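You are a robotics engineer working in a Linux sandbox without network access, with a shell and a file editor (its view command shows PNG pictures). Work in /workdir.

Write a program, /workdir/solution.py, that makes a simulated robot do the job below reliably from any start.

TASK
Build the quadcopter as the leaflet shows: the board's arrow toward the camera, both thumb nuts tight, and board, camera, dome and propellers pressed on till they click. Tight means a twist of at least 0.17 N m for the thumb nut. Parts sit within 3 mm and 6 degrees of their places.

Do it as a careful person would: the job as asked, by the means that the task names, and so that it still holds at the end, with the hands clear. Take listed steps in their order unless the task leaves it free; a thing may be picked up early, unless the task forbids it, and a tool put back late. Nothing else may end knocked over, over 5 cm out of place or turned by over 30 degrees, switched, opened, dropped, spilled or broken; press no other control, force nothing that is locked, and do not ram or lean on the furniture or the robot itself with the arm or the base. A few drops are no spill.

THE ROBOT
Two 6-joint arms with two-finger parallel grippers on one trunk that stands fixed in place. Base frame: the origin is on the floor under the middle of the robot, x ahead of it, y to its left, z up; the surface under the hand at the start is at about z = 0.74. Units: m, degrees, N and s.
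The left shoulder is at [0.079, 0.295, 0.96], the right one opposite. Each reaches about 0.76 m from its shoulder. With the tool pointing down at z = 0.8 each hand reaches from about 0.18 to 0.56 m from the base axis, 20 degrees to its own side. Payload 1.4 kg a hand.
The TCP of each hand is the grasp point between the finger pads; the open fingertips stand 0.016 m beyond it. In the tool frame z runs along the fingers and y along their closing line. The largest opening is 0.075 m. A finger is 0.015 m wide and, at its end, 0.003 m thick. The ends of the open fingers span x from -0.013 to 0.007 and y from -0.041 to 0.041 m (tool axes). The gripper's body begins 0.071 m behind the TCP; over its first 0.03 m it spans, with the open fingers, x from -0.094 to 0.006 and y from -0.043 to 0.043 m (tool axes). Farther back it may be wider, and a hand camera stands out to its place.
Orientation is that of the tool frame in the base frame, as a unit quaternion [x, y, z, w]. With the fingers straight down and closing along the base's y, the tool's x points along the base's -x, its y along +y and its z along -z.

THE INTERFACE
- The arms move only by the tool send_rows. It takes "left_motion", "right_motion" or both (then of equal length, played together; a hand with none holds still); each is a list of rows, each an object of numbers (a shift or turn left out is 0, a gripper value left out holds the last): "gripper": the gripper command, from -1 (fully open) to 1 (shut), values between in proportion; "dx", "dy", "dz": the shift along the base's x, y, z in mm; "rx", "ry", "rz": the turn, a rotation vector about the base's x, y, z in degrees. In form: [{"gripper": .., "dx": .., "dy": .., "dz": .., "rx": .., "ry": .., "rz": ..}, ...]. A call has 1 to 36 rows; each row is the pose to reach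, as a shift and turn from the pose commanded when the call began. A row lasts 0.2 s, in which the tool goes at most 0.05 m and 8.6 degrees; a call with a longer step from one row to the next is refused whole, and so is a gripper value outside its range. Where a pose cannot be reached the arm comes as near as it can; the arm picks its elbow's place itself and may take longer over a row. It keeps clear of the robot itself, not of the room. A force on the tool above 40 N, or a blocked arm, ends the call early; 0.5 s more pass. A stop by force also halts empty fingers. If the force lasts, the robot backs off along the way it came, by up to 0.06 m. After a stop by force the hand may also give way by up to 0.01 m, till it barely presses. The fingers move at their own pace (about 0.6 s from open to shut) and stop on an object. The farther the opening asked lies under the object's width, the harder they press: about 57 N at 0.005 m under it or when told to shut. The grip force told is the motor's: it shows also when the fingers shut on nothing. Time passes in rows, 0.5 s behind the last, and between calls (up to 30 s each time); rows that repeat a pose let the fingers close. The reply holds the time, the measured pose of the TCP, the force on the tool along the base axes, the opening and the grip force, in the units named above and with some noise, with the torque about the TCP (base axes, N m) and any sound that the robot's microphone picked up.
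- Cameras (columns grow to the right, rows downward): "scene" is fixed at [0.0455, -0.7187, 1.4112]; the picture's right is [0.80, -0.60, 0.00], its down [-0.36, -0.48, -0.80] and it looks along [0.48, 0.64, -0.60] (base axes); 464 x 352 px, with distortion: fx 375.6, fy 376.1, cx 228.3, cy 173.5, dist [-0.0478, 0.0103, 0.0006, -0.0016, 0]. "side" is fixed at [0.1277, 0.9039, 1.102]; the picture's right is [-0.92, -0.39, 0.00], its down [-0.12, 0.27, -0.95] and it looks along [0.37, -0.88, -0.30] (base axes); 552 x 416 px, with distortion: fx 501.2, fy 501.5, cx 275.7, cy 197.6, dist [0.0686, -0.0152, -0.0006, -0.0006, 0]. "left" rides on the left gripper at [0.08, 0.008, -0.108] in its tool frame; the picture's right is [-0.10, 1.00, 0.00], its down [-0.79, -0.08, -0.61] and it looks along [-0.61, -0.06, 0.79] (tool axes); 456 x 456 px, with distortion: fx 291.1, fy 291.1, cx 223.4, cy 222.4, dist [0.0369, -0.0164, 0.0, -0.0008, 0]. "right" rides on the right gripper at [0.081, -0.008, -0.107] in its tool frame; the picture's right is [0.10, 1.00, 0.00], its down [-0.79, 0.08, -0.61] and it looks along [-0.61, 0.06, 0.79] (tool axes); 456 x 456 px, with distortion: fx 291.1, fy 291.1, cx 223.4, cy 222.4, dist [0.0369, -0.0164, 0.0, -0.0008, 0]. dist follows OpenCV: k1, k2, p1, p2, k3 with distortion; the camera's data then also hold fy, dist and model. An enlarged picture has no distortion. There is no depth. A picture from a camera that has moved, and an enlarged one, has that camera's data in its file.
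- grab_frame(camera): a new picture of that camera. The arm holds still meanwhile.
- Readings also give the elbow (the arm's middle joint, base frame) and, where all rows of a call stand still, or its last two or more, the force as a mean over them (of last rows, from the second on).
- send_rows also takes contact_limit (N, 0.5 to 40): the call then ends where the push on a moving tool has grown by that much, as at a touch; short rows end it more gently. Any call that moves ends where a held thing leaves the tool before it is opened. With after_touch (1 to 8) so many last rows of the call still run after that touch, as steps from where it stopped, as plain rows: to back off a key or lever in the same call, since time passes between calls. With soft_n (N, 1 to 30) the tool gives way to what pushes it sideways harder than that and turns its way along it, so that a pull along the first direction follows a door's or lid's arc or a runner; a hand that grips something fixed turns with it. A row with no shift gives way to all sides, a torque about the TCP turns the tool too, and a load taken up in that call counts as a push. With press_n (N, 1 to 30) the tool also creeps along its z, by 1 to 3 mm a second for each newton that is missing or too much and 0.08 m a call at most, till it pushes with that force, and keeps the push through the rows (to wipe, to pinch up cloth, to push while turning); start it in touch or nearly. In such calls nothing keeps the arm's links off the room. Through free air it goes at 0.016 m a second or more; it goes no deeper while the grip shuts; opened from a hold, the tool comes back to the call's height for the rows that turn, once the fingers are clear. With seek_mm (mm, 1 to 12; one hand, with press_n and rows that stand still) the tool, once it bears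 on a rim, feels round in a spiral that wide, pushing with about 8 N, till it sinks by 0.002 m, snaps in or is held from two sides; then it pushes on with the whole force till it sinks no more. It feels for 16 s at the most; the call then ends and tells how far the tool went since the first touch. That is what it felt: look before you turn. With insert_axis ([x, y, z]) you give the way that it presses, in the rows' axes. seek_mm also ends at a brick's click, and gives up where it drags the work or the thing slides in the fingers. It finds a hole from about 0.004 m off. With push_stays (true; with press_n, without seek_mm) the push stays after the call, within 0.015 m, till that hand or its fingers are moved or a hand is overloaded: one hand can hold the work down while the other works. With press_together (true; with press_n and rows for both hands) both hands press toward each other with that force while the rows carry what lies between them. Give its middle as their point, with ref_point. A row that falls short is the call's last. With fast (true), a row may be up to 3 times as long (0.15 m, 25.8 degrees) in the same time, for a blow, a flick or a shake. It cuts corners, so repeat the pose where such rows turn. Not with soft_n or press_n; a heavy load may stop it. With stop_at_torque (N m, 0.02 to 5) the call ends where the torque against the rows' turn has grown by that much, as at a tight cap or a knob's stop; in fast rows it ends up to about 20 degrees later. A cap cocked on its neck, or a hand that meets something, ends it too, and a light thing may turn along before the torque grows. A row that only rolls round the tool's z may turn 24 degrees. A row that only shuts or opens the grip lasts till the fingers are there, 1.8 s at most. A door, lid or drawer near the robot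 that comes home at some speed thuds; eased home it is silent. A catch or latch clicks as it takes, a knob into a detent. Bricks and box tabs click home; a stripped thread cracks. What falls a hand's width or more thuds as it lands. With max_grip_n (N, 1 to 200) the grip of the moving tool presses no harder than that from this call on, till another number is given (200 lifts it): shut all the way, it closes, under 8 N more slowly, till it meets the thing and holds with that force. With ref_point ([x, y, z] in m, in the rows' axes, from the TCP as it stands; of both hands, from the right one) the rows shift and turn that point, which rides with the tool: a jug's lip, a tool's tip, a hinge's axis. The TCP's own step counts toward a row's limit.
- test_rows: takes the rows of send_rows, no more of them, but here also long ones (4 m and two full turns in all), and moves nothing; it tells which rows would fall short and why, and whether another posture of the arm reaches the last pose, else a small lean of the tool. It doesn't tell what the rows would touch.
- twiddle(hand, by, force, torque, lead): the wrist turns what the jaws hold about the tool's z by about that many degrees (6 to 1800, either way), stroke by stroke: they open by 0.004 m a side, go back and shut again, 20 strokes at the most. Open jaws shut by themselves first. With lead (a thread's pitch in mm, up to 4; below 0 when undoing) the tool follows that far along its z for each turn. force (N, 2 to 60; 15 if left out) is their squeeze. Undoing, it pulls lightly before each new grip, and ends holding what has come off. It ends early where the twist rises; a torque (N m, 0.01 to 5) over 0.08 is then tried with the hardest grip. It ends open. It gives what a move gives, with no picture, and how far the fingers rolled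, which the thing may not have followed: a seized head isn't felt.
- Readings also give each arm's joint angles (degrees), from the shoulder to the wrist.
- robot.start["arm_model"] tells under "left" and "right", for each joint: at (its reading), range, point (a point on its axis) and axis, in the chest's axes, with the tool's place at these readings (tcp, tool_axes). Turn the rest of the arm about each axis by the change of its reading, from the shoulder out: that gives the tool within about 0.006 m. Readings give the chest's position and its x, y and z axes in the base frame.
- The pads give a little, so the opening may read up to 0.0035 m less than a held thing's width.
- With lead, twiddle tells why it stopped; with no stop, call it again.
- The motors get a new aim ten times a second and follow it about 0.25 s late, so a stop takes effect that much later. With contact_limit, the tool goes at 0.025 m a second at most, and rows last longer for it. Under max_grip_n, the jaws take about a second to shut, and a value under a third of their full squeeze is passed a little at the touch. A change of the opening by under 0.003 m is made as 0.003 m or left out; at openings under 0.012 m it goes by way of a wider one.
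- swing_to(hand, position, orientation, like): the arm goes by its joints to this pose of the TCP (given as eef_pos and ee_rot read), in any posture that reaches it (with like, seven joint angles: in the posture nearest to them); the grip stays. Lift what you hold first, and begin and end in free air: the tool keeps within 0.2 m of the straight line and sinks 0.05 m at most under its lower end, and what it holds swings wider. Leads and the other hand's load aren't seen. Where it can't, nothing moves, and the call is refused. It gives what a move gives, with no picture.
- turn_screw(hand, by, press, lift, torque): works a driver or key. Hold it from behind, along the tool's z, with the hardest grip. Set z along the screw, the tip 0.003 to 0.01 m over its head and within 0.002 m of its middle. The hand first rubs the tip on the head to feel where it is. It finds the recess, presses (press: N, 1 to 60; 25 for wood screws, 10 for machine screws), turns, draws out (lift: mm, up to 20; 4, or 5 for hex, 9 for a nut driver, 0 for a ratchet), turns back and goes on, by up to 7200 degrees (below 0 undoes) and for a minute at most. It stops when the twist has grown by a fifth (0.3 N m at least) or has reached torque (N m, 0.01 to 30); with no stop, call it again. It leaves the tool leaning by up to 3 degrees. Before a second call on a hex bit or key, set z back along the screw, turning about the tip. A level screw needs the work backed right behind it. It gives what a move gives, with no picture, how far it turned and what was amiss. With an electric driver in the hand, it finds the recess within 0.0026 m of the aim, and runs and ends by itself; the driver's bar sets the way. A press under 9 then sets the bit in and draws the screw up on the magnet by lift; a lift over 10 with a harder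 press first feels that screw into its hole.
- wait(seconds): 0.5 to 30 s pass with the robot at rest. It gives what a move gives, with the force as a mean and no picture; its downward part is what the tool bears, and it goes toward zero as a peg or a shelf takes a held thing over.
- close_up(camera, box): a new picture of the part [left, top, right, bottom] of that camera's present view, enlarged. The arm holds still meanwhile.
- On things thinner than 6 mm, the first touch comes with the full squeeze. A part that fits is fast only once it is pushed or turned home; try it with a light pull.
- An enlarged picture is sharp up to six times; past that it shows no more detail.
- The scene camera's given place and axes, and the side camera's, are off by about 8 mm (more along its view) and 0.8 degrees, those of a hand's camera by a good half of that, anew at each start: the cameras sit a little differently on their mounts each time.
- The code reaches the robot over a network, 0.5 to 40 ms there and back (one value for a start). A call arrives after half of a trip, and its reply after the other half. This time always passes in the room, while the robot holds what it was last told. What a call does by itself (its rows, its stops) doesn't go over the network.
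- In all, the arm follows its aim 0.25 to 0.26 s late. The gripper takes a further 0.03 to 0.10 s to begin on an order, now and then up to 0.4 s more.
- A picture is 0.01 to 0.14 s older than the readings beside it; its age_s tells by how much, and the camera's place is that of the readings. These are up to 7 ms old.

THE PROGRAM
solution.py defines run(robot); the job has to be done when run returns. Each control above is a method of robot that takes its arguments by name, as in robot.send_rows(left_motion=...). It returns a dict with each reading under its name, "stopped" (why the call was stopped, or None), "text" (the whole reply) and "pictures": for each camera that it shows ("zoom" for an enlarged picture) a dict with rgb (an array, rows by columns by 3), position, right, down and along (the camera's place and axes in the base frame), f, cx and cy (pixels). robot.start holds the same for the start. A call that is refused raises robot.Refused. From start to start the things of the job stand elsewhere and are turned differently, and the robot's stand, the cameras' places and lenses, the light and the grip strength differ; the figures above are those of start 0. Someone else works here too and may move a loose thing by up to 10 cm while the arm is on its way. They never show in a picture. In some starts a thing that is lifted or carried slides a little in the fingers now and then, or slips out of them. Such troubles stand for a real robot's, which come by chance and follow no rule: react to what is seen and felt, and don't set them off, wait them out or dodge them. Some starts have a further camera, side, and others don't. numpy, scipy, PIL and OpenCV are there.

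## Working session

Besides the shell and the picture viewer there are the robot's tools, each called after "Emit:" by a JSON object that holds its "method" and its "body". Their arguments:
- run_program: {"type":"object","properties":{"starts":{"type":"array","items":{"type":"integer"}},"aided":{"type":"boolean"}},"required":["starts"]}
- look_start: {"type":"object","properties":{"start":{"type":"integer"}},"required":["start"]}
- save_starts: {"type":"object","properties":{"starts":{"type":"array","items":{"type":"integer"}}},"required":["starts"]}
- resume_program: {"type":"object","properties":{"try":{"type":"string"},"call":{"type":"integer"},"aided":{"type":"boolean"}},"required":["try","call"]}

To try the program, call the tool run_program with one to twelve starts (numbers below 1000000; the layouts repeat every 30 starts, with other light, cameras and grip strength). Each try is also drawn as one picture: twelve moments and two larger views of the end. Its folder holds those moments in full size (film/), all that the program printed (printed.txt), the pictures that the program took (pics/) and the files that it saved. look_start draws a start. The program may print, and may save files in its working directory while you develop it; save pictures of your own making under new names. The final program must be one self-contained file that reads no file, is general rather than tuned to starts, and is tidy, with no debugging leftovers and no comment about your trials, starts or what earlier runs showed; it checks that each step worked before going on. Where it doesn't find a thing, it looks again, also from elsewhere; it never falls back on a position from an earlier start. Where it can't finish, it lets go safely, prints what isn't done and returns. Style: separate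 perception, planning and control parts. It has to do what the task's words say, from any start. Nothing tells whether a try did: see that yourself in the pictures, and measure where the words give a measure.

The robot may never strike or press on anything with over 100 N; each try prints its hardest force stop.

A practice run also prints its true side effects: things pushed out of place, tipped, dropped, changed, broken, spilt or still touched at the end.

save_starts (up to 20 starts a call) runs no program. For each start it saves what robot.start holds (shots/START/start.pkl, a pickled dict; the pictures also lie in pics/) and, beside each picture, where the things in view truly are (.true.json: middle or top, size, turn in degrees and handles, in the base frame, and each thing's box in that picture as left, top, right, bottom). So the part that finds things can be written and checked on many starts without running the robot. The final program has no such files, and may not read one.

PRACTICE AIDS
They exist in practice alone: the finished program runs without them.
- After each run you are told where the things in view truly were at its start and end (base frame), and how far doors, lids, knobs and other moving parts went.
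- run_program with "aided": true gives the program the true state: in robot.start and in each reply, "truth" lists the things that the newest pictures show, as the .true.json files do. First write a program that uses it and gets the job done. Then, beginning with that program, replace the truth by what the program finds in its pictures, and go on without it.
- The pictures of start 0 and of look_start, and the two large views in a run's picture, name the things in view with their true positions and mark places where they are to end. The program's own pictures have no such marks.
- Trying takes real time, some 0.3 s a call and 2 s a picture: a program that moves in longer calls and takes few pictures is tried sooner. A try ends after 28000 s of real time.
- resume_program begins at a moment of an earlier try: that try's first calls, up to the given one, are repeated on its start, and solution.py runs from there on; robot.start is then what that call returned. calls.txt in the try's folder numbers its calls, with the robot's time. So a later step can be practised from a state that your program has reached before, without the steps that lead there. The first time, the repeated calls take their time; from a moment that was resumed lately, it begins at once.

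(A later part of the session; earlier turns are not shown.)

```bash
cd /workdir && cat src/f_belief.py src/g_scene.py
```

```text
# ======================================================================================
# Perception: what is believed about the parts and the arms
# ======================================================================================

SOLIDS = {'hub': hub_solids, 'camera': camera_solids, 'board': board_solids, 'arm': arm_solids, 'plate': plate_solids,
          'nut': nut_solids, 'guard': guard_solids, 'prop': prop_solids, 'battery': battery_solids, 'dome': dome_solids}
KIT = [('hub', 'grey', 1), ('plate', 'black', 1), ('battery', 'teal', 1), ('arm', 'red', 2), ('arm', 'white', 2),
       ('guard', 'yellow', 4), ('prop', 'blue', 2), ('prop', 'orange', 2), ('board', 'green', 1), ('camera', 'red', 1),
       ('nut', 'purple', 2), ('dome', 'white', 1)]
# The turn after which a part looks the same again; 0 for round ones.
PERIODS = {'plate': 180, 'battery': 180, 'prop': 180, 'nut': 0, 'dome': 0}


class Part:
    """A piece of the kit. It is 'unseen', 'loose' on the table, 'held' by a hand, or 'mounted' on another part."""

    def __init__(self, kind, colour):
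        self.kind, self.colour, self.period = kind, colour, PERIODS.get(kind, 360)
        self.model = Model(SOLIDS[kind](colour))
        self.state, self.parent, self.local, self.sought = 'unseen', None, None, False

    def __str__(self):
        return f'{self.colour} {self.kind}'

    @property
    def T(self):
        return self.local if self.parent is None else self.parent.T @ self.local

    @property
    def middle(self):
        return apply(self.T, (self.model.corners.min(axis=0) + self.model.corners.max(axis=0)) / 2)

    @property
    def root(self):
        return self.parent.root if isinstance(self.parent, Part) else self

    def rides_on(self, other):
        return self.parent is other or (isinstance(self.parent, Part) and self.parent.rides_on(other))


class Belief:
    """A Kalman filter over both arms' errors and over each part's shift and turn on what carries it."""

    def __init__(self, hands, parts):
        sizes = [len(Gauge.DOUBT)] * len(hands) + [3] * len(parts)
        ends = np.cumsum(sizes)
        self.span = {thing: np.arange(end - size, end) for thing, size, end in zip([*hands, *parts], sizes, ends)}
        self.P = np.diag(np.r_[np.tile(Gauge.DOUBT, len(hands)), np.zeros(3 * len(parts))] ** 2)
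        self.last = {hand: hand.angles for hand in hands}

    def forget(self, part, shift_mm, turn_deg):
        """Drops what is known of a part's place, but for the given doubt."""
        self.P[self.span[part], :] = self.P[:, self.span[part]] = 0
        self.doubt(part, shift_mm, turn_deg)

    def doubt(self, part, shift_mm, turn_deg):
        span = self.span[part]
        self.P[span, span] += np.array([shift_mm * MM, shift_mm * MM, turn_deg * DEG]) ** 2

    def note_move(self, hand):
        """Lets the passing part of an arm's error fade as its joints move."""
        travel = length(hand.angles - self.last[hand])
        if travel > 0.05:
            kept, play = 0.85 * math.exp(-travel / 20), self.span[hand][Gauge.PLAY]
            hand.gauge.error[Gauge.PLAY] *= kept
            self.P[play, :] *= kept
            self.P[:, play] *= kept
            self.P[play, play] += (1 - kept ** 2) * Gauge.DOUBT[Gauge.PLAY] ** 2
            self.P[self.span[hand], self.span[hand]] += (0.01 * Gauge.DOUBT) ** 2 * min(1.0, travel / 30)
            self.last[hand] = hand.angles

    def _slopes(self, hand, part):
        """A part's pose in a hand's camera, and its twist there for each entry of the state."""
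        tool, arm = hand.gauge.truly(hand.angles)
        T, slopes, link = part.T, np.zeros((6, len(self.P))), part
        slopes[:, self.span[hand]] = -adjoint(inv(T) @ tool) @ arm
        while link is not None:
            slopes[:, self.span[link]] = adjoint(inv(T) @ link.T @ pose(link.local[:3, :3].T))[:, [0, 1, 5]]
            link = link.parent
        return inv(tool @ hand.mount) @ T, slopes

    def expect(self, hand, part):
        """Where a hand's camera should see a part, and the covariance of that."""
        T, slopes = self._slopes(hand, part)
        return T, slopes @ self.P @ slopes.T + spread(0.3, 0.3)

    def _weigh(self, hand, part, fit):
        T, slopes = self._slopes(hand, part)
        covariance = np.linalg.inv(fit.information + np.linalg.inv(spread(100, 60)))
        miss = twist_of(inv(T) @ fit.T) + covariance @ fit.pull
        noise = 4 * covariance + spread(0.25, (0.4, 0.4, 0.3 if part.period else 180))
        return miss, slopes, slopes @ self.P @ slopes.T + noise

    def surprise(self, hand, part, fit):
        """The squared Mahalanobis distance of a fit from what was expected."""
        miss, _, total = self._weigh(hand, part, fit)
        return float(miss @ np.linalg.solve(total, miss))

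    def update(self, hand, part, fit):
        miss, slopes, total = self._weigh(hand, part, fit)
        total = total * max(1.0, miss @ np.linalg.solve(total, miss) / 12)
        gain = np.linalg.solve(total, slopes @ self.P).T
        step, shrink = gain @ miss, gain @ slopes @ self.P
        self.P -= (shrink + shrink.T) / 2
        for thing, span in self.span.items():
            if not isinstance(thing, Part):
                thing.gauge.error += step[span]
            elif thing.state in ('loose', 'mounted'):
                dx, dy, yaw = step[span]
                thing.local = pose(turn([0, 0, yaw]) @ thing.local[:3, :3], thing.local[:3, 3] + (dx, dy, 0))
# ======================================================================================
# Perception: finding and following the parts
# ======================================================================================

HUES = ('red', 'orange', 'yellow', 'green', 'teal', 'blue', 'purple')
# What gives a part away: the pixels' class, their middle on the part and their radius (mm), and their least area (cm²).
TELLTALES = {'grey hub': ('dark', (0, 0, 10), 65, 45), 'black plate': ('dark', (0, 0, 8), 45, 25),
             'teal battery': ('teal', (0, 0, 25), 40, 7), 'red arm': ('red', (-20, 0, 18), 55, 6),
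             'white arm': ('dark', (0, 0, 33), 16, 0.4), 'yellow guard': ('yellow', (16, 0, 10), 55, 3),
             'blue prop': ('blue', (0, 0, 7), 50, 2.5), 'orange prop': ('orange', (0, 0, 7), 50, 2.5),
             'green board': ('green', (0, 0, 10), 22, 2.5), 'red camera': ('red', (0, 0, 18), 15, 1.3),
             'purple nut': ('purple', (0, 0, 18), 14, 1), 'white dome': ('faint', (0, 0, 8), 26, 0.8)}
# The map of the table: its cells' size and their middles, with rows along x and columns along y.
CELL = 4 * MM
GRID = np.stack(np.meshgrid(np.arange(0.1, 0.86, CELL), np.arange(-0.76, 0.76, CELL), [TABLE], indexing='ij'),
                axis=-1)[:, :, 0].astype(np.float32)
# The share of a model's edges that must show in a picture, to find a part and to follow one.
FOUND, FOLLOWED = 0.62, 0.5


def white_of(rgb):
    """The table top's colour, from a picture that is mostly of the table."""
    pixels = rgb[:300:3, ::3].reshape(-1, 3).astype(float)
    brightness = pixels.sum(axis=1)
    return np.median(pixels[brightness > np.percentile(brightness, 75)], axis=0)


def colour_masks(view):
    """Which pixels have each of the kit's hues, are dark, or look like the table: with faint edges, or plain."""
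    features = view.smooth(0.8)
    chroma = np.linalg.norm(features[..., 1:], axis=2) / (features[..., 0] + 0.08)
    hues = unit((np.array([COLOURS[hue] for hue in HUES]) @ TO_FEATURE.T)[:, 1:])
    nearest = np.argmax(features[..., 1:] @ hues.T, axis=2)
    masks = {hue: (nearest == k) & (chroma > 0.55) for k, hue in enumerate(HUES)}
    masks['dark'] = (chroma <= 0.55) & (features[..., 0] < 0.5)
    masks['table'] = (chroma < 0.16) & (features[..., 0] > 0.55)
    steepness = np.hypot(*(cv2.Sobel(view.smooth(1.2)[..., 0], cv2.CV_32F, a, 1 - a) / 8 for a in (0, 1)))
    masks['faint'] = (steepness > 0.014) & (cv2.erode(masks['table'].astype(np.uint8), np.ones((3, 3))) > 0)
    masks['plain'] = masks['table'] & (cv2.dilate((steepness > 0.018).astype(np.uint8), disc(4)) == 0)
    return masks


def disc(radius):
    return cv2.getStructuringElement(cv2.MORPH_ELLIPSE, (2 * radius + 1,) * 2)


def silhouette(view, bodies, grow=0):
    mask = np.zeros(view.size[::-1], np.uint8)
    for model, T in bodies:
        pixels = np.clip(view.pixels(apply(T, model.corners)), -5000, 5000).round().astype(np.int32)
        for hull in model.hulls(pixels):
            cv2.fillConvexPoly(mask, cv2.convexHull(hull), 1)
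    return cv2.dilate(mask, disc(grow)) > 0


def frame_of(view, model, T):
    """The corners of the pixel box round a model."""
    pixels = view.pixels(apply(T, model.corners))
    return pixels.min(axis=0), pixels.max(axis=0)


def colour_match(view, model, T, others):
    """The share of a model's visible surface that has about the colour it should have, and the share in view."""
    low, high = frame_of(view, model, T)
    xs, ys = (np.linspace(a, b, 28) for a, b in zip(low, high))
    pixels = np.stack(np.meshgrid(xs, ys), axis=-1).reshape(-1, 2)
    own = np.isfinite(model.cast(T, view.rays(pixels))[0])
    pixels = pixels[own & view.holds(pixels)]
    _, body, expected, _ = cast_all([(model, T), *others], view.rays(pixels))
    if np.sum(body == 0) < 5:
        return 0.0, 0.0
    column, row = pixels[body == 0].round().astype(int).T
    found, expected = view.smooth(0.8)[row, column], expected[body == 0]
    tints = [f[:, 1:] / (f[:, :1] + 0.15) for f in (found, expected)]
    alike = np.linalg.norm(tints[0] - tints[1], axis=1) < 0.25 + 0.5 * np.linalg.norm(tints[1], axis=1)
    ratio = (found[:, 0] + 0.1) / (expected[:, 0] + 0.1)
    return float(np.mean(alike & (ratio > 0.5) & (ratio < 1.9))), float(len(found) / own.sum())


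def from_above(view, camera, masks, height):
    """Masks of a view laid on the map, as if all that they show were at one height over the table."""
    seen = apply(inv(camera), GRID + (0, 0, height))
    pixels = np.where((np.linalg.norm(seen, axis=2) < 0.62)[..., None], view.pixels(seen), -9).astype(np.float32)
    return cv2.remap(np.dstack(masks).astype(np.float32), pixels, None, cv2.INTER_LINEAR)


class Scene:
    """Keeps track of the kit's parts through the pictures of the hand cameras."""

    def __init__(self, hands):
        self.hands = hands
        self.parts = [Part(kind, colour) for kind, colour, count in KIT for _ in range(count)]
        self.hub, self.belief = self.parts[0], Belief(hands, self.parts)
        self.glimpses, self.hints, self.bare = [], {str(part): [] for part in self.parts}, None

    def those(self, state=None, kind=None, colour=None):
        return [part for part in self.parts if state in (None, part.state) and kind in (None, part.kind)
                and colour in (None, part.colour)]

    def whole(self, part):
        """The model of a part with all that is mounted on it."""
        return part.model.joined([(p.model, inv(part.T) @ p.T) for p in self.parts if p.rides_on(part)])

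    def calibrate(self, hand):
        """Finds the table's colour in a hand's camera, and where that camera truly sits, from the fingers in it."""
        picture = hand.picture()
        hand.white = white_of(picture['rgb'])
        views = [View(picture, hand.white), View(hand.picture([88, 130, 368, 410]), hand.white)]
        fingers, told, carry = gripper_model(hand.opening), inv(hand.told_mount), adjoint(hand.told_mount)
        T = shift_into_place(views[0], fingers, told, [], 36).T
        fit = refine(views, fingers, T, carry @ spread(4, 0.3) @ carry.T, (), (12, 12, 6, 3), told)
        log('calibrate', hand.name, fit.score, twist_of(told @ inv(fit.T)) / U, hand.white)
        if fit.score > FOUND:
            hand.mount = inv(fit.T)
        return fit.score > FOUND

    def _around(self, hand, view, without=(), riders=False):
        """The gripper and the parts that may show in a view, as models with their poses in the camera."""
        bodies, to_camera = [(gripper_model(hand.opening), inv(hand.mount))], inv(hand.T @ hand.mount)
        bodies += [(gripper_model(other.opening), to_camera @ other.T) for other in self.hands
                   if other is not hand and length(other.T[:3, 3] - hand.T[:3, 3]) < 0.3]
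        for part in self.parts:
            left_out = any(part is other or (riders and part.rides_on(other)) for other in without)
            if part.state != 'unseen' and not left_out and not (part.rides_on(self.hub) and self.hub.state == 'unseen'):
                T = to_camera @ part.T
                low, high = frame_of(view, part.model, T)
                if T[2, 3] > 0.02 and np.all(high > 0) and np.all(low < view.size):
                    bodies.append((part.model, T))
        return bodies

    def _view(self, hand):
        hand.view = View(hand.picture(), hand.white)
        self.belief.note_move(hand)
        return hand.view

    def _zoom(self, hand, model, T, least=0.1):
        """An enlarged view, at least that many metres wide, of a model that is at T in a hand's camera."""
        low, high = (np.clip(corner, 0, hand.view.size) for corner in frame_of(hand.view, model, T))
        side = int(np.clip(max(*(high - low) + 24, least * hand.view.f / T[2, 3]), 76, hand.view.size.min()))
        left, top = np.clip((low + high - side) / 2, 0, hand.view.size - side).astype(int).tolist()
        view = View(hand.picture([left, top, left + side, top + side]), hand.white)
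        self.belief.note_move(hand)
        return view

    def look(self, hand):
        """Takes a picture, follows the loose parts in it, and searches it for those that are missing."""
        view = self._view(hand)
        eye = (hand.T @ hand.mount)[:3, 3]
        loose = sorted(self.those('loose'), key=lambda part: length(part.T[:3, 3] - eye))
        if not any([self._follow(hand, view, part) for part in loose]) and len(loose) > len(self.those('loose')) + 1:
            # When nothing is where it should be, the picture was taken while the arm still swayed.
            for part in loose:
                part.state = 'loose'
            return
        masks = colour_masks(view)
        for kind, colour, _ in KIT:
            for part in self.those('unseen', kind, colour):
                if not any(self._try(hand, view, part, spot) for spot in self._seeds(hand, view, part, masks)):
                    break
            if not self.those('unseen', kind, colour):
                self.hints[f'{colour} {kind}'].clear()
        if self.bare is None:
            self.glimpses.append((hand, hand.angles, masks['plain']))
        show(self, hand, view, 'look')

    def inspect(self, hand, part):
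        """Looks closely at a loose or mounted part; true if it is about where it was thought to be."""
        view = self._zoom(hand, self.whole(part), self.belief.expect(hand, part)[0])
        found = self._follow(hand, view, part)
        show(self, hand, view, 'inspect')
        return found

    def _follow(self, hand, view, part):
        """Fits a part near its expected place; one that is clearly not there counts as unseen again."""
        model, (T, covariance) = self.whole(part), self.belief.expect(hand, part)
        low, high = frame_of(view, model, T)
        if T[2, 3] < 0.02 or length(T[:3, 3]) > 0.6 or np.any(high < 0) or np.any(low > view.size):
            return False
        others, scale = self._around(hand, view, [part], riders=True), view.f / T[2, 3]
        share = colour_match(view, model, T, others)[1]
        if share < 0.2 and len(Outline(view, model, T, others)) < 100:
            return False
        reach = 3 * math.sqrt(np.linalg.eigvalsh(covariance[:3, :3])[-1]) * scale
        start = shift_into_place(view, model, T, others, reach).T if reach > 7 else T
        fit = refine([view], model, start, 2 * covariance, others, (8, 5, 3), T)
        log('follow', hand.name, part, share, reach, fit.score, fit.count, self.belief.surprise(hand, part, fit), twist_of(inv(T) @ fit.T) / U)
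        if fit.count < 10:
            return False
        if fit.score < FOUND or self.belief.surprise(hand, part, fit) > 25:
            yaws = (-14, -7, 0, 7, 14) if part.period else (0,)
            start = max((shift_into_place(view, model, T @ place(yaw=yaw), others, reach + 12 * MM * scale)
                         for yaw in yaws), key=lambda trial: trial.score).T
            moved = refine([view], model, start, covariance + spread((10, 10, 0.3), (0.3, 0.3, 10)), others, (10, 6, 3), T)
            log('moved?', moved.score, twist_of(inv(T) @ moved.T) / U)
            if (share > 0.4 or moved.count > 150) and moved.score > max(FOUND, fit.score + (0.05 if fit.score < FOUND else -0.03)):
                self.belief.doubt(part.root, 10, 10)
                fit = moved
        if fit.score > FOLLOWED and self.belief.surprise(hand, part, fit) < 40:
            self.belief.update(hand, part, fit)
            return True
        if part.state == 'loose' and share > 0.6 and length(T[:3, 3]) < 0.45:
            log('LOST', part)
            part.state = 'unseen'
        return False

    def _seeds(self, hand, view, part, masks):
        """Places on the table where pixels that no known thing explains suggest a part, the likeliest first."""
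        name, point, radius, least = TELLTALES[str(part)]
        unexplained = ~silhouette(view, self._around(hand, view), 5 if name == 'faint' else 3)
        layers = from_above(view, hand.T @ hand.mount, [masks[name] & unexplained, masks['table'] & unexplained,
                                                        unexplained], point[2] * MM)
        sigma = 0.6 * radius * MM / CELL
        area = cv2.GaussianBlur(layers[..., 0], (0, 0), sigma) * 2 * math.pi * (100 * sigma * CELL) ** 2
        round_about = cv2.blur(layers, (int(2 * (radius + 25) * MM / CELL),) * 2)
        peaks = ((area == cv2.dilate(area, np.ones((int(sigma) * 2 + 1,) * 2))) & (area > least)
                 & (round_about[..., 1] > 0.25 * round_about[..., 2]))
        return GRID[peaks][np.argsort(-area[peaks])] + (0, 0, point[2] * MM)

    def _try(self, hand, view, part, spot):
        """Tests whether a missing part stands at a spot, at any yaw, and confirms that in an enlarged picture."""
        others, camera, model = self._around(hand, view), hand.T @ hand.mount, self.whole(part)
        _, point, radius, _ = TELLTALES[str(part)]
        reach = (0.35 * radius + 9) * MM * view.f / apply(inv(camera), spot)[2]
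        starts = (inv(camera) @ place(*spot, yaw) @ pose(None, -np.array(point) * MM)
                  for yaw in np.arange(0, part.period or 1, 15))
        trials = [shift_into_place(view, model, T, others[:1], reach) for T in starts]
        if max(trial.score for trial in trials) < 0.28:
            return False
        last, fits = part.local, []
        for T in (trial.T for trial in sorted(trials, key=lambda trial: -trial.score * trial.count)[:3]):
            part.local = place(*(camera @ T)[:2, 3], TABLE, yaw_of(camera @ T))
            self.belief.forget(part, 15, 10)
            prior, covariance = self.belief.expect(hand, part)
            fits.append((refine([view], model, T, covariance, others, (10, 6, 3), prior), part.local, prior, covariance))
        fit, part.local, prior, covariance = max(fits, key=lambda entry: entry[0].score)
        colour, share = colour_match(view, model, fit.T, others)
        log('try', hand.name, part, (camera @ fit.T)[:3, 3] * 100, yaw_of(camera @ fit.T), max(t.score for t in trials), fit.score, fit.count, colour, share)
        if fit.score > 0.66 and fit.count > 15 and colour > 0.4:
            self.hints[str(part)].append((fit.score * min(fit.count, 100), part.middle))
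        if fit.score > 0.56 and colour > 0.4 and share > (0.8 if part.colour == 'white' else 0.55):
            zoom = self._zoom(hand, model, fit.T)
            fit = refine([zoom], model, fit.T, covariance, others, (12, 8, 5, 3), prior)
            log('confirm', part, fit.score, fit.count, colour_match(zoom, model, fit.T, others), self.belief.surprise(hand, part, fit))
            show(self, hand, zoom, 'confirm', [(model, fit.T)])
            if fit.score > (0.55 if part.kind == 'dome' else FOUND) and self.belief.surprise(hand, part, fit) < 25:
                part.state, part.sought = 'loose', False
                self.belief.update(hand, part, fit)
                return True
        part.local = last
        return False

    def hint(self, part, visited):
        """The likeliest spot, away from those visited, at which a part like this seemed to show; or None."""
        taken = visited + [other.middle for other in self.those(None, part.kind) if other.state != 'unseen']
        hints = [hint for hint in self.hints[str(part)] if all(length((hint[1] - at)[:2]) > 0.035 for at in taken)]
        return max(hints, key=lambda hint: hint[0], default=(0, None))[1]

    def inspect_held(self, hand):
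        """Fits the held part in the fingers; true if it is there."""
        part = hand.held
        model, T, taken = self.whole(part), inv(hand.mount) @ part.local, inv(hand.mount) @ hand.taken
        view = hand.zoom = self._zoom(hand, model, T, 0.12)
        others = self._around(hand, view, [part], riders=True)
        fit = max((refine([view], model, T, spread((1, 1, 0.3), (1, 1, 3)), others, reaches, taken)
                   for reaches in ((4, 3), (12, 8, 5, 3))), key=lambda f: f.score)
        free = refine([view], model, fit.T, spread(4, 6), others, (12, 8, 5, 3))
        if free.score < FOUND:
            start = shift_into_place(view, model, T, others, 10 * MM * view.f / T[2, 3]).T
            free = max(free, refine([view], model, start, spread(6, 10), others, (24, 16, 10, 5, 3), T),
                       key=lambda f: f.score)
        log('held', part, fit.score, fit.count, twist_of(inv(taken) @ fit.T) / U, 'free', free.score, twist_of(inv(taken) @ free.T) / U)
        if free.score > max(FOLLOWED, fit.score + 0.06):
            fit, hand.taken = free, hand.mount @ free.T
        if fit.score > FOLLOWED:
            part.local = hand.mount @ fit.T
        show(self, hand, view, 'held')
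        return fit.score > FOLLOWED

    def inspect_target(self, hand, part):
        """Follows what the held part is to go on, in the same picture or else in one of its own."""
        found = self._follow(hand, hand.zoom, part)
        show(self, hand, hand.zoom, 'held')
        if not found:
            self.look(hand)
            found = part.root.state != 'unseen' and self.inspect(hand, part.root)
        return found

    def misfit(self, hand, part, seat):
        """How a mounted part lies off its seat, as a twist; None if it can't be made out."""
        T = self.belief.expect(hand, part)[0]
        view = self._zoom(hand, part.model, T, 0.12)
        self._follow(hand, view, self.hub)
        T = self.belief.expect(hand, part)[0]
        fit = refine([view], part.model, T, spread((0.7, 0.7, 3), (3, 3, 5)), self._around(hand, view, [part]), (16, 10, 5, 3))
        off = twist_of(inv(self.belief.expect(hand, part.parent)[0] @ seat) @ fit.T)
        log('misfit', part, fit.score, fit.count, off / U)
        show(self, hand, view, 'seat')
        return off if fit.score > FOLLOWED else None

    def map_table(self):
        """Finds the cells of the map with plain table top or a part in them, and with nothing else above."""
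        votes, own = np.zeros((3, *GRID.shape[:2])), np.zeros(GRID.shape[:2], np.uint8)
        for hand, angles, plain in self.glimpses:
            camera = hand.gauge.truly(angles)[0] @ hand.mount
            bodies = [(part.model, inv(camera) @ part.T) for part in self.those('loose')]
            bodies = [(gripper_model(WIDE), inv(hand.mount))] + [(model, T) for model, T in bodies if T[2, 3] > 0.1]
            vote = np.where(plain, 1, -1) * ~silhouette(hand.view, bodies, 9)
            votes += [from_above(hand.view, camera, [vote], height) for height in (0, 0.02, 0.04)]
        for part in self.those('loose'):
            cells = np.rint((apply(part.T, part.model.corners) - GRID[0, 0])[:, 1::-1] / CELL).astype(np.int32)
            cv2.fillConvexPoly(own, cv2.convexHull(cells), 1)
        bare = (votes[0] > 0.3) & np.all(votes > -0.3, axis=0) | cv2.dilate(own, disc(5)) & (votes[0] > -0.3) | own
        _, labels, stats, _ = cv2.connectedComponentsWithStats(1 - cv2.morphologyEx(bare, cv2.MORPH_CLOSE, disc(2)))
        bare = ((labels == 0) | (stats[labels, cv2.CC_STAT_AREA] < 60)).astype(np.uint8)
        _, labels, stats, _ = cv2.connectedComponentsWithStats(cv2.morphologyEx(bare, cv2.MORPH_OPEN, disc(6)))
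        self.bare = labels == 1 + np.argmax(stats[1:, cv2.CC_STAT_AREA])
```

```bash
cd /workdir && cat src/h_plan.py
```

```text
# ======================================================================================
# Planning: grips, room for the gripper, and places on the table
# ======================================================================================

# How high over its seat a part first meets its fit, and how high it rests until it is fastened (mm).
FITS = {'camera': (4.5, 1.5), 'board': (4.5, 1.3), 'arm': (11, 0), 'plate': (18.3, 0.5), 'nut': (14.3, 6),
        'guard': (19.5, 0), 'prop': (8, 1.5), 'battery': (13, 0), 'dome': (7, 1.5)}
CLICKING = ('camera', 'board', 'prop', 'dome')


class Seat:
    """A place that the leaflet shows for a part: a pose on the hub, or on the part in another seat."""

    def __init__(self, base, kind, colour, x=0.0, y=0.0, z=0.0, yaw=0.0):
        self.base, self.kind, self.colour = base, kind, colour
        self.local = place(yaw=yaw) @ place(x * MM, y * MM, z * MM)
        self.entry, self.rest = np.array(FITS[kind]) * MM
        self.part, self.done = None, False

    def __str__(self):
        return f'{self.colour} {self.kind}'

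    @property
    def parent(self):
        return self.base.part if isinstance(self.base, Seat) else self.base

    @property
    def T(self):
        return self.parent.T @ self.local

    def poses(self):
        """All poses of a part that fill this seat."""
        return [self.T @ place(yaw=yaw) for yaw in range(0, 360, PERIODS.get(self.kind, 360) or 30)]

    def is_filled(self, off):
        """Whether a part that lies off this seat by a twist is in it, fastened or not."""
        turned = abs(off[5]) if PERIODS.get(self.kind, 360) and self.kind != 'prop' else 0
        return (length(off[:2]) < 2.5 * MM and off[2] < 2 * MM + (0 if self.done else self.rest)
                and max(length(off[3:5]), turned) < 5 * DEG)


def leaflet(hub):
    """The seats, step by step. The hub's camera is toward its -y, and the board's arrow toward the board's -y."""
    arms = {yaw: Seat(hub, 'arm', colour, REACH, yaw=yaw) for yaw, colour in ARM_COLOURS.items()}
    plate = Seat(hub, 'plate', 'black', 0, 0, BEAM)
    return [[Seat(hub, 'camera', 'red', 0, SOCKET_AT, DECK)], [Seat(hub, 'board', 'green', 0, 0, DECK)],
            list(arms.values()),
            [plate],
            [Seat(hub, 'nut', 'purple', side * STUD, 0, PLATE) for side in (-1, 1)],
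            [Seat(arm, 'guard', 'yellow', 0, 0, BEAM) for arm in arms.values()],
            [Seat(arm, 'prop', PROP_COLOURS[yaw], 0, 0, MOTOR) for yaw, arm in arms.items()],
            [Seat(plate, 'battery', 'teal', 0, 0, PLATE - BEAM)], [Seat(hub, 'dome', 'white', 0, MAST_AT, MAST)]]


ANY = tuple(range(0, 360, 15))
TILTS = (-10, 0, 8, 16, 24, 32, 40, 48)
# Where a part may be pinched: the middle and the fingertips' height (mm), the width (mm), the headings, and a cost.
HOLDS = {
    'hub': [((0, MAST_AT, 30), 11.8, ANY, 0)],
    'camera': [((0, 0, 8), 22, (90, 270), 0), ((0, -5.5, 6), 29, (0, 180), 3)],
    'board': [((0, 0, 6.2), 36, (0, 90, 180, 270), 0)],
    'arm': [((-52, 0, 13), 16, (0, 180), 0), ((0, 0, 26.5), 27.9, ANY, 0.5)],
    'plate': [((0, 0, 7), 44.2, (90, 270), 0)],
    'nut': [((0, 0, 9), 24.6, ANY, 0)],
    'guard': [((0, 0, 2.5), 39.2, ANY, 0), ((0, 0, 6.5), 39.2, ANY, 1.5)],
    'prop': [((0, 0, 3), 15, ANY, 0), ((0, 0, 9.8), 15, ANY, 3)],
    'battery': [((0, 0, 15), 36.7, (90, 270), 0)],
    'dome': [((0, 0, 2.5), 34.1, ANY, 0)],
}
PINCH = np.array([1, 0, 10]) * MM
FINGERTIP = np.array([(6.8, 0, 15), (5.1, 0, 16), (-3.3, 0, 16), (-5.4, 0, 15)]) * MM
# The room left beside each finger when taking a part, and when letting it go.
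TAKE_GAP, LEAVE_GAP = 6 * MM, 4 * MM
NUT_OPENING = 0.036


def gripper_points():
    """Points along the edges of the shut gripper and of its camera, and how each moves with the opening."""
    camera, rails = box(74, 103, -20, 20, -137, -105, 'black'), box(-94, 7, -52, 52, -71, -58, 'black')
    model = Model([Solid(solid.rings, solid.colour) for solid in gripper_solids(0) + [camera, rails]])
    points, slides = [], []
    for a, b in model.edges[:, :2]:
        solid = np.searchsorted(model.first_corner, a, side='right') - 1
        hull, ends = model.hulls(model.corners)[solid], model.corners[[a, b]]
        finger, count = abs(hull[:, 1].mean()) > 0.5 * MM and np.ptp(hull[:, 1]) < 30 * MM, length(ends[1] - ends[0])
        points.append(np.linspace(*ends, int(count / (4 * MM if ends[0, 2] > -30 * MM else 10 * MM)) + 2))
        slides.append(np.full(len(points[-1]), np.sign(hull[:, 1].mean()) / 2 if finger else 0.0))
    points, slides = np.vstack(points), np.concatenate(slides)
    keep = np.unique(np.c_[np.rint(points / (2 * MM)), slides], axis=0, return_index=True)[1]
    return points[keep], np.outer(slides[keep], (0, 1, 0))


GRIPPER_POINTS, GRIPPER_SLIDES = gripper_points()


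def gripper_cloud(tools, openings):
    """The gripper's points at each of many tool poses."""
    points = GRIPPER_POINTS + GRIPPER_SLIDES * np.reshape(openings, (-1, 1, 1))
    return points @ tools[:, :3, :3].transpose(0, 2, 1) + tools[:, None, :3, 3]


def holding_down(hand):
    """The pose on the hub at which a hand's shut fingertips hold it down, leaning out of the other hand's way."""
    spot = np.array([-22 * hand.side, MAST_AT, DECK]) * MM
    return pose(rz(90 - 10 * hand.side) @ rx(-47 * hand.side) @ DOWN, spot) @ place(z=-16 * MM)


class Relief:
    """The heights of some bodies on a grid: what is met by anything that comes straight down."""

    def __init__(self, bodies, corner, size, cell, floor):
        self.corner, self.cell = np.array(corner[:2]), cell
        self.heights = np.full([int(s / cell) for s in size], floor, np.float32)
        hulls = [hull for model, T in bodies for hull in model.hulls(apply(T, model.corners))]
        for hull in sorted(hulls, key=lambda h: h[:, 2].max()):
            cells = np.rint((hull[:, :2] - self.corner)[:, ::-1] / cell * 16).astype(np.int32)
            cv2.fillConvexPoly(self.heights, cv2.convexHull(cells), float(hull[:, 2].max()), shift=4)

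    @classmethod
    def of_table(cls, bodies):
        return cls(bodies, GRID[0, 0], np.array(GRID.shape[:2]) * CELL + 1e-6, CELL / 2, TABLE - 3 * MM)

    def grown(self, by):
        wider = copy.copy(self)
        wider.heights = cv2.dilate(self.heights, disc(round(by / self.cell)))
        return wider

    def under(self, points):
        cells = np.rint((points[..., :2] - self.corner) / self.cell).astype(int)
        return self.heights[tuple(np.clip(cells[..., k], 0, self.heights.shape[k] - 1) for k in (0, 1))]

    def clearance(self, clouds):
        return (clouds[..., 2] - self.under(clouds)).min(axis=-1)


class Grips:
    """All ways to hold one kind of part: tool poses in its frame, with their widths, tilts and costs."""

    def __init__(self, part):
        rows = []
        for (point, width, headings, cost), tilt in itertools.product(HOLDS[part.kind], TILTS):
            for heading in headings:
                R = aimed((0, 0, 0), heading, tilt)[:3, :3]
                offset = np.r_[(R @ PINCH)[:2], (FINGERTIP @ R[2]).min()]
                rows.append((pose(R, np.array(point) * MM - offset), width * MM, tilt, cost + abs(tilt) / 12 + (tilt < 0)))
        tools, widths, tilts, costs = (np.array(column) for column in zip(*rows))
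        own = Relief([(part.model, np.eye(4))], (-0.12, -0.12), (0.24, 0.24), 0.5 * MM, -1.0).grown(1.5 * MM)
        fits = np.all([own.clearance(gripper_cloud(tools, widths + 2 * gap)) > 1 * MM for gap in (3 * MM, TAKE_GAP)], axis=0)
        self.tools, self.widths, self.tilts, self.costs = tools[fits], widths[fits], tilts[fits], costs[fits]

    def as_held(self, part, level):
        """The grip with which a part is held. If it need not be level, also those with which it would be."""
        held, pitches = copy.copy(self), np.array([0] if level else [0, -6, 6, -12, 12, -20, 20, -30, 30])
        held.tools = np.array([inv(part.local) @ pose(ry(pitch)) for pitch in pitches])
        held.widths, held.costs = np.full(len(pitches), part.parent.opening), np.abs(pitches) / 3
        held.tilts = np.array([180 - tilt_of(tool) for tool in held.tools])
        return held


class Room:
    """Rates tool poses by the arm's reach and by how near the gripper comes to things."""

    def __init__(self, bodies, unknown, least):
        self.relief, self.least = Relief.of_table(bodies), least
        self.margins = [self.relief.grown(by * MM) for by in (2, 6, 10)]
        self.unknown = unknown

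    def costs(self, hand, tools, openings):
        """The cost of coming straight down to each pose; infinite where that can't be done."""
        tools, openings = tools.reshape(-1, 4, 4), np.broadcast_to(openings, tools.shape[:-2]).ravel()
        margin = np.minimum(hand.gauge.margin(tools), hand.gauge.margin(raised(tools, 0.07)))
        costs, within = np.full(len(tools), np.inf), np.nonzero(margin > 0)[0]
        clouds = gripper_cloud(tools[within], openings[within])
        tight = [relief.clearance(clouds) < self.least for relief in self.margins]
        trunk = np.any((clouds[..., 0] < 0.15) & (np.abs(clouds[..., 1]) < 0.2), axis=1)
        unknown = np.mean(clouds[..., 2] < self.unknown.under(clouds), axis=1)
        roll = np.abs(hand.linkage.solve(tools[within])[:, 5])
        costs[within] = np.where(tight[0] | trunk, np.inf, 2.5 * tight[1] + tight[2] + 8 * np.sqrt(unknown)
                                 + 0.15 * np.maximum(12 - margin[within], 0) + (roll / 110) ** 2)
        return costs


class Move:
    """Which hand takes which part with which grip, and the pose that it brings it to.

    A move with a seat mounts the part there; one with a stroke rakes it over the table by that shift of the hand.
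    """

    def __init__(self, cost, hand, part, tool, width, goal, stroke=None):
        self.cost, self.hand, self.part, self.tool, self.width, self.goal = cost, hand, part, tool, width, goal
        self.seat, self.stroke = None, stroke


def footprint(part):
    """Points that cover the outline of a part from above, in its own frame."""
    own = Relief([(part.model, np.eye(4))], (-0.12, -0.12), (0.24, 0.24), 1 * MM, -1.0)
    return np.unique(np.rint((np.argwhere(own.heights > 0) * own.cell + own.corner) / (4 * MM)), axis=0) * 4 * MM


def hooks(part, toward):
    """Poses at which the shut fingertips stand behind an edge of a part, the spots that they catch, and a cost."""
    own, heading = Relief.of_table([(part.model, part.T)]), math.degrees(math.atan2(-toward[1], -toward[0]))
    own.heights = np.maximum(own.heights, TABLE + 0.5 * MM)
    near, far, fingers = own.grown(2 * MM), own.grown(4 * MM), GRIPPER_POINTS[GRIPPER_POINTS[:, 2] > -40 * MM]
    steps, across = np.arange(-0.08, 0.08, 0.004), np.cross(toward, (0, 0, 1))
    shifts = np.array([pose(None, (x, y, 0)) for x in steps for y in steps])
    for roll, tilt in itertools.product((0, 90, -90), (24, 32, 40, 46, 52, 58)):
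        tools = shifts @ aimed(part.middle, heading, tilt) @ place(yaw=roll)
        tools[:, 2, 3] += 1 * MM - far.clearance(fingers @ tools[0, :3, :3].T + tools[:, None, :3, 3])
        drawn = fingers @ tools[0, :3, :3].T + tools[:, None, :3, 3] + 0.018 * toward
        depths = -np.max([near.clearance(drawn + aside * MM * across) for aside in (-10, -5, 0, 5, 10)], axis=0)
        for k in np.nonzero(depths > 3 * MM)[0]:
            spot = drawn[k, np.argmax(near.under(drawn[k]) - drawn[k, :, 2])]
            yield tools[k], spot, tilt / 12 + 400 * max(8 * MM - depths[k], 0) + 100 * (drawn[k, :, 2].min() - TABLE)


def slide(part, spot, step):
    """The poses that a part takes on the table while a spot of it is drawn along, step by step."""
    T, local, corners = part.T, apply(inv(part.T), spot), part.model.corners[:, :2]
    for count in itertools.count(1):
        lever = T[:2, :2] @ (local[:2] - corners.mean(axis=0))
        yaw = (lever[0] * step[1] - lever[1] * step[0]) / (corners.var(axis=0).sum() + lever @ lever)
        T = place(*(spot + count * step)[:2], TABLE, yaw_of(T) + yaw / DEG) @ place(*-local[:2])
        yield T


class Planner:
    """Chooses the moves that fill the seats, and those that make way for them; it shuns what has failed before."""

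    def __init__(self, scene):
        self.scene, self.site, self.failures = scene, None, []
        self.grips = {part.kind: Grips(part) for part in {p.kind: p for p in scene.parts}.values()}
        # Wherever the table is not known to be bare, a thing may stand on it.
        self.unknown = Relief([], GRID[0, 0], np.array(GRID.shape[:2]) * CELL + 1e-6, CELL, 0)
        self.unknown.heights[~scene.bare] = TABLE + 0.13

    def room(self, without, least=2 * MM):
        """The room among all parts but one. A grip that is already taken gets by with less clearance."""
        parts = [p for p in self.scene.parts if p.root.state == 'loose' and not (p is without or p.rides_on(without))]
        return Room([(p.model, p.T) for p in parts], self.unknown, -0.5 * MM if without.state == 'held' else least)

    def _takes(self, room, part, level):
        """The grips that a part may be held with, and what each costs with each hand."""
        grips = self.grips[part.kind]
        if part.state == 'held':
            held = grips.as_held(part, level)
            return held, {part.parent: held.costs}
        takes = {hand: grips.costs + room.costs(hand, part.T @ grips.tools, grips.widths + 2 * TAKE_GAP)
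                 for hand in self.scene.hands}
        for failure in (failure for failure in self.failures if failure.part is part):
            takes[failure.hand] += 1.5 * (np.sum(grips.tools[:, :3, :3] * failure.tool[:3, :3], axis=(1, 2)) > 2.97)
        return grips, takes

    def direct(self, part, goals, steepest):
        """The best move of a part to any of some poses, with the tool tilted by no more than steepest; or None."""
        room, best = self.room(part), None
        grips, hands = self._takes(room, part, True)
        for hand, takes in hands.items():
            usable = np.nonzero(np.isfinite(takes) & (np.abs(grips.tilts) <= steepest))[0]
            usable = usable[np.argsort(takes[usable])[:60]]
            for goal in goals if len(usable) else ():
                costs = takes[usable] + room.costs(hand, goal @ grips.tools[usable], grips.widths[usable] + 2 * LEAVE_GAP)
                k = usable[np.argmin(costs)]
                if costs.min() < (best.cost if best else np.inf):
                    best = Move(costs.min(), hand, part, grips.tools[k], grips.widths[k], goal)
        return best

    def can_take(self, move):
        """Whether the hand of a move can still come down on its part."""
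        room, opening = self.room(move.part, 0), move.width + 2 * TAKE_GAP - 2 * MM
        return np.isfinite(room.costs(move.hand, (move.part.T @ move.tool)[None], opening)[0])

    def can_leave(self, move, goal):
        """Suits a move to how its part now lies in the fingers, and tells whether there is room at the goal."""
        held = self.grips[move.part.kind].as_held(move.part, move.seat is not None)
        costs = self.room(move.part).costs(move.hand, goal @ held.tools, held.widths + 2 * LEAVE_GAP - 2 * MM)
        move.tool = held.tools[np.argmin(held.costs + costs)]
        return np.isfinite(costs.min()) and not self.blockers(move.part, goal)

    def blockers(self, part, goal):
        """The loose parts that lie where a part is to go."""
        needed = Relief.of_table([(part.model, goal)]).grown(4 * MM)
        return [other for other in self.in_zone(needed) if other is not part]

    def under_holder(self, move):
        """The loose parts that are in the way of the other hand when it holds the hub down for a move."""
        holder = next(hand for hand in self.scene.hands if hand is not move.hand)
        cloud = gripper_cloud((self.scene.hub.T @ holding_down(holder))[None], 0)
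        return [part for part in self.scene.those('loose') if part.kind not in ('hub', 'camera')
                and Relief.of_table([(part.model, part.T)]).grown(10 * MM).clearance(cloud)[0] < 6 * MM]

    def steadying(self, hand, spot):
        """The best grip of a mounted motor that leaves room for the other hand to turn above a spot; or None."""
        grips, moves = self.grips['arm'], []
        openings = grips.widths + 2 * TAKE_GAP
        for arm in self.scene.those('mounted', 'arm'):
            clouds = gripper_cloud(arm.T @ grips.tools, openings)
            apart = np.linalg.norm(clouds[..., :2] - spot[:2], axis=2) + np.maximum(TABLE + 0.1 - clouds[..., 2], 0)
            costs = grips.costs / 2 + self.room(arm).costs(hand, arm.T @ grips.tools, openings)
            costs += np.where(apart.min(axis=1) > 0.115, 150 * np.maximum(0.14 - apart.min(axis=1), 0), np.inf)
            k = np.argmin(costs)
            moves.append(Move(costs[k], hand, arm, grips.tools[k], grips.widths[k], arm.T))
        return min((move for move in moves if np.isfinite(move.cost)), key=lambda move: move.cost, default=None)

    def pushing(self, part):
        """The best way to set the shut fingertips on top of a part; or None."""
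        top = (0, 0, part.model.corners[:, 2].max())
        tools = np.array([aimed(top, heading) @ place(-PINCH[0], 0, -16 * MM) for heading in ANY])
        room = self.room(part)
        moves = [Move(cost, hand, part, tool, 0, part.T) for hand in self.scene.hands
                 for cost, tool in zip(room.costs(hand, part.T @ tools, 0), tools) if np.isfinite(cost)]
        return min(moves, key=lambda move: move.cost, default=None)

    def onward(self, hand, seats):
        """Where to go with a part that is still held after a setback: on to its place if it can, else aside."""
        part, hub, move = hand.held, self.scene.hub, None
        if hub.state != 'unseen' and not hand.refused:
            move = (self.direct(hub, [self.site], 50) if part is hub else
                    self._seating([(seat, part) for seat in seats if str(seat) == str(part) and not seat.part], 26))
        hand.refused = False
        return move or self.aside(part)

    def clear(self, parts, lane=None):
        """A move that sets one of some parts aside, and not into a lane; or None."""
        return next(filter(None, (self.aside(part, lane=lane) for part in parts)), None)

    def rake(self, part):
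        """The best stroke of the shut fingertips that draws a part to where it can be gripped; or None."""
        room, grips, moves = self.room(part), self.grips[part.kind], []
        anyhow = {hand: grips.costs for hand in self.scene.hands}
        for hand in self.scene.hands:
            toward, best = unit((hand.linkage.foot - part.middle) * (1, 1, 0)), {}
            found = [hook for hook in hooks(part, toward) if hand.gauge.margin(hook[0]) > 0]
            costs = room.costs(hand, np.array([tool for tool, _, _ in found]), 0) if found else []
            for (tool, spot, own_cost), cost in zip(found, costs):
                key = tuple(np.rint(spot[:2] / 0.01))
                if cost + own_cost < best.get(key, (np.inf,))[0]:
                    best[key] = cost + own_cost, tool, spot
            for cost, tool, spot in best.values():
                for count, T in zip(range(1, 10), slide(part, spot, 0.01 * toward)):
                    stroke, corners = (0.01 * count + 0.007) * toward, apply(T, part.model.corners)
                    if (room.margins[1].under(corners).max() > TABLE or abs(yaw_of(inv(part.T) @ T)) > 40
                            or np.isinf(room.costs(hand, pose(None, stroke) @ tool, 0)[0])):
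                        break
                    total = cost + 0.1 * count + self._cheapest(room, grips, T, anyhow, TAKE_GAP)[0]
                    moves.append(Move(total, hand, part, inv(part.T) @ tool, 0, T, stroke))
        return min((move for move in moves if np.isfinite(move.cost)), key=lambda move: move.cost, default=None)

    def uncover(self, part):
        """A move toward getting at a part that can't be gripped: it clears the lane before it, or rakes it nearer."""
        offset = min((hand.linkage.foot - part.middle for hand in self.scene.hands), key=length)
        lane = Relief.of_table([(Model([box(-50, 190, -65, 65, 0, 90, 'grey')]),
                                 place(*part.middle[:2], TABLE, math.degrees(math.atan2(offset[1], offset[0]))))])
        others = sorted((other for other in self.in_zone(lane) if other is not part),
                        key=lambda other: length(other.middle - part.middle))
        tools = raised(part.T @ self.grips[part.kind].tools, 0.07)
        if max(hand.gauge.margin(tools).max() for hand in self.scene.hands) > 3:
            return self.clear(others, lane) or self.rake(part)
        return self.rake(part) or self.clear(others, lane)

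    def site_move(self):
        """The next move toward having the hub on its site."""
        hub = self.scene.hub
        return (self.clear(self.in_zone(self.zone(self.site, 95))) or self.direct(hub, [self.site], 24)
                or self.direct(hub, [self.site], 48) or self.clear(self.in_zone(self.zone(self.site)))
                or self.aside(hub, [self.site], 48) or self.uncover(hub))

    def next_move(self, seats):
        """The best move that fills one of the seats, or else one that prepares for it; None if there is neither."""
        hub, site = self.scene.hub, self.site if self.site is not None else self.choose_site()
        if not self.scene.those('mounted') and (length(hub.T[:2, 3] - site[:2, 3]) > 0.015
                                                or abs(wrap(yaw_of(inv(site) @ hub.T))) > 8):
            return self.site_move()
        self.site = hub.T
        pairs = [(seat, part) for seat in seats for part in self.scene.those('loose', seat.kind, seat.colour)]
        in_the_way = self.in_zone(self.zone(self.scene.hub.T))
        if seats[0].kind not in ('camera', 'board'):
            move = self.clear([part for part in in_the_way if part.kind != seats[0].kind])
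            if move:
                return move
        for steepest in (16, 24):
            move = self._seating(pairs, steepest)
            if move:
                return move.part.kind == 'camera' and self.clear(self.under_holder(move)) or move
            for part in in_the_way + [part for _, part in pairs]:
                goals = [T for seat, same in pairs if same is part for T in seat.poses()[:4]]
                move = self.aside(part, goals, steepest)
                if move:
                    return move
        return next(filter(None, (self.uncover(part) for part in dict.fromkeys(part for _, part in pairs))), None)

    def _seating(self, pairs, steepest):
        """The best move of a part straight into a seat, among some pairs of a seat and a part; or None."""
        moves = []
        for seat, part in pairs:
            move = None if self.blockers(part, seat.T) else self.direct(part, seat.poses(), steepest)
            if move:
                move.seat = seat
                moves.append(move)
        return min(moves, key=lambda move: move.cost, default=None)

    def zone(self, site, radius=None):
        """A relief of the room that the quadcopter needs at a site; with a radius, of that for the hub alone."""
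        solids = [prism(circle(0, 0, radius or 105), 0, 90, 'grey')]
        if radius is None:
            solids += [prism(circle(REACH, 0, 72), 0, 90, 'grey').turned(yaw) for yaw in ARM_COLOURS]
        return Relief.of_table([(Model(solids), site)])

    def in_zone(self, zone):
        return [part for part in self.scene.those('loose') if part.kind != 'hub'
                and zone.under(apply(part.T, part.model.corners)).max() > TABLE]

    def choose_site(self):
        """A place for the hub, near the robot with its mast away from it, for which little must be cleared."""
        def cost(site):
            pods = apply(site, [(x * MM, y * MM, 0) for x, y in circle(0, 0, REACH + 30, 4, 45)])
            return (len(self.in_zone(self.zone(site))) + len(self.in_zone(self.zone(site, 95))) + 20 * abs(site[1, 3])
                    + 20 * site[0, 3] + 5 * np.sum(self.unknown.under(pods) > TABLE))

        self.site = min((place(x, y, TABLE, -90) for x in (0.355, 0.365, 0.375, 0.385, 0.4)
                         for y in (-0.04, -0.02, 0, 0.02, 0.04)), key=cost)
        return self.site

    def aside(self, part, goals=(), steepest=0, lane=None):
        """The best move of a part to a free place off the site, from which it can then go on to one of the goals."""
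        room, grips = self.room(part), self.grips[part.kind]
        taken = (room.relief.heights > TABLE) | (self.zone(self.site).heights > TABLE)
        taken |= cv2.resize(self.unknown.heights, taken.shape[::-1], interpolation=cv2.INTER_NEAREST) > TABLE
        if lane is not None:
            taken |= lane.heights > TABLE
        space = copy.copy(room.relief)
        space.heights = cv2.distanceTransform((~taken).astype(np.uint8), cv2.DIST_L2, 3) * space.cell
        spots = np.array([place(x, y, TABLE, yaw) for x in np.arange(0.23, 0.6, 0.02) for y in np.arange(-0.54, 0.55, 0.02)
                          if space.under(np.array([x, y])) > 0.02 for yaw in range(0, 360, 30 if part.period else 360)])
        if not len(spots):
            return None
        gaps = space.under(footprint(part) @ spots[:, :2, :2].transpose(0, 2, 1) + spots[:, None, :2, 3]).min(axis=1)
        crowding = 60 * np.maximum(0.035 - gaps, 0) + 2 * np.linalg.norm(spots[:, :2, 3] - part.T[:2, 3], axis=1)
        for failure in self.failures:
            crowding += 4 * (np.linalg.norm(spots[:, :2, 3] - failure.goal[:2, 3], axis=1) < 0.03)
        onward = {hand: np.min([np.where(np.abs(grips.tilts) <= steepest, grips.costs, np.inf) + room.costs(
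            hand, goal @ grips.tools, grips.widths + 2 * LEAVE_GAP) for goal in goals], axis=0) if len(goals)
            else grips.costs for hand in self.scene.hands}
        (held, takes), reached, best = self._takes(room, part, False), np.zeros(len(spots), bool), None
        for hand, costs in takes.items():
            for k in [k for k in np.argsort(costs)[:24] if np.isfinite(costs[k])]:
                reached |= hand.gauge.margin(spots @ held.tools[k]) > 5
        for index in [i for i in np.argsort(crowding) if gaps[i] > 0.008 and reached[i]][:400]:
            cost, hand, k = self._cheapest(room, held, spots[index], takes, LEAVE_GAP)
            cost += crowding[index]
            if cost < (best.cost if best else np.inf):
                cost += self._cheapest(room, grips, spots[index], onward, TAKE_GAP)[0]
                if cost < (best.cost if best else np.inf):
                    best = Move(cost, hand, part, held.tools[k], held.widths[k], spots[index])
        return best

    @staticmethod
    def _cheapest(room, grips, T, other_costs, gap):
        """The cost, hand and grip that suit a part at T best, given what each costs elsewhere."""
        options = []
        for hand, before in other_costs.items():
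            ks = np.argsort(np.where(hand.gauge.margin(T @ grips.tools) > 0, before, np.inf))[:8]
            total = before[ks] + room.costs(hand, T @ grips.tools[ks], grips.widths[ks] + 2 * gap)
            options.append((total.min(), hand, ks[np.argmin(total)]))
        return min(options, key=lambda option: option[0])
```

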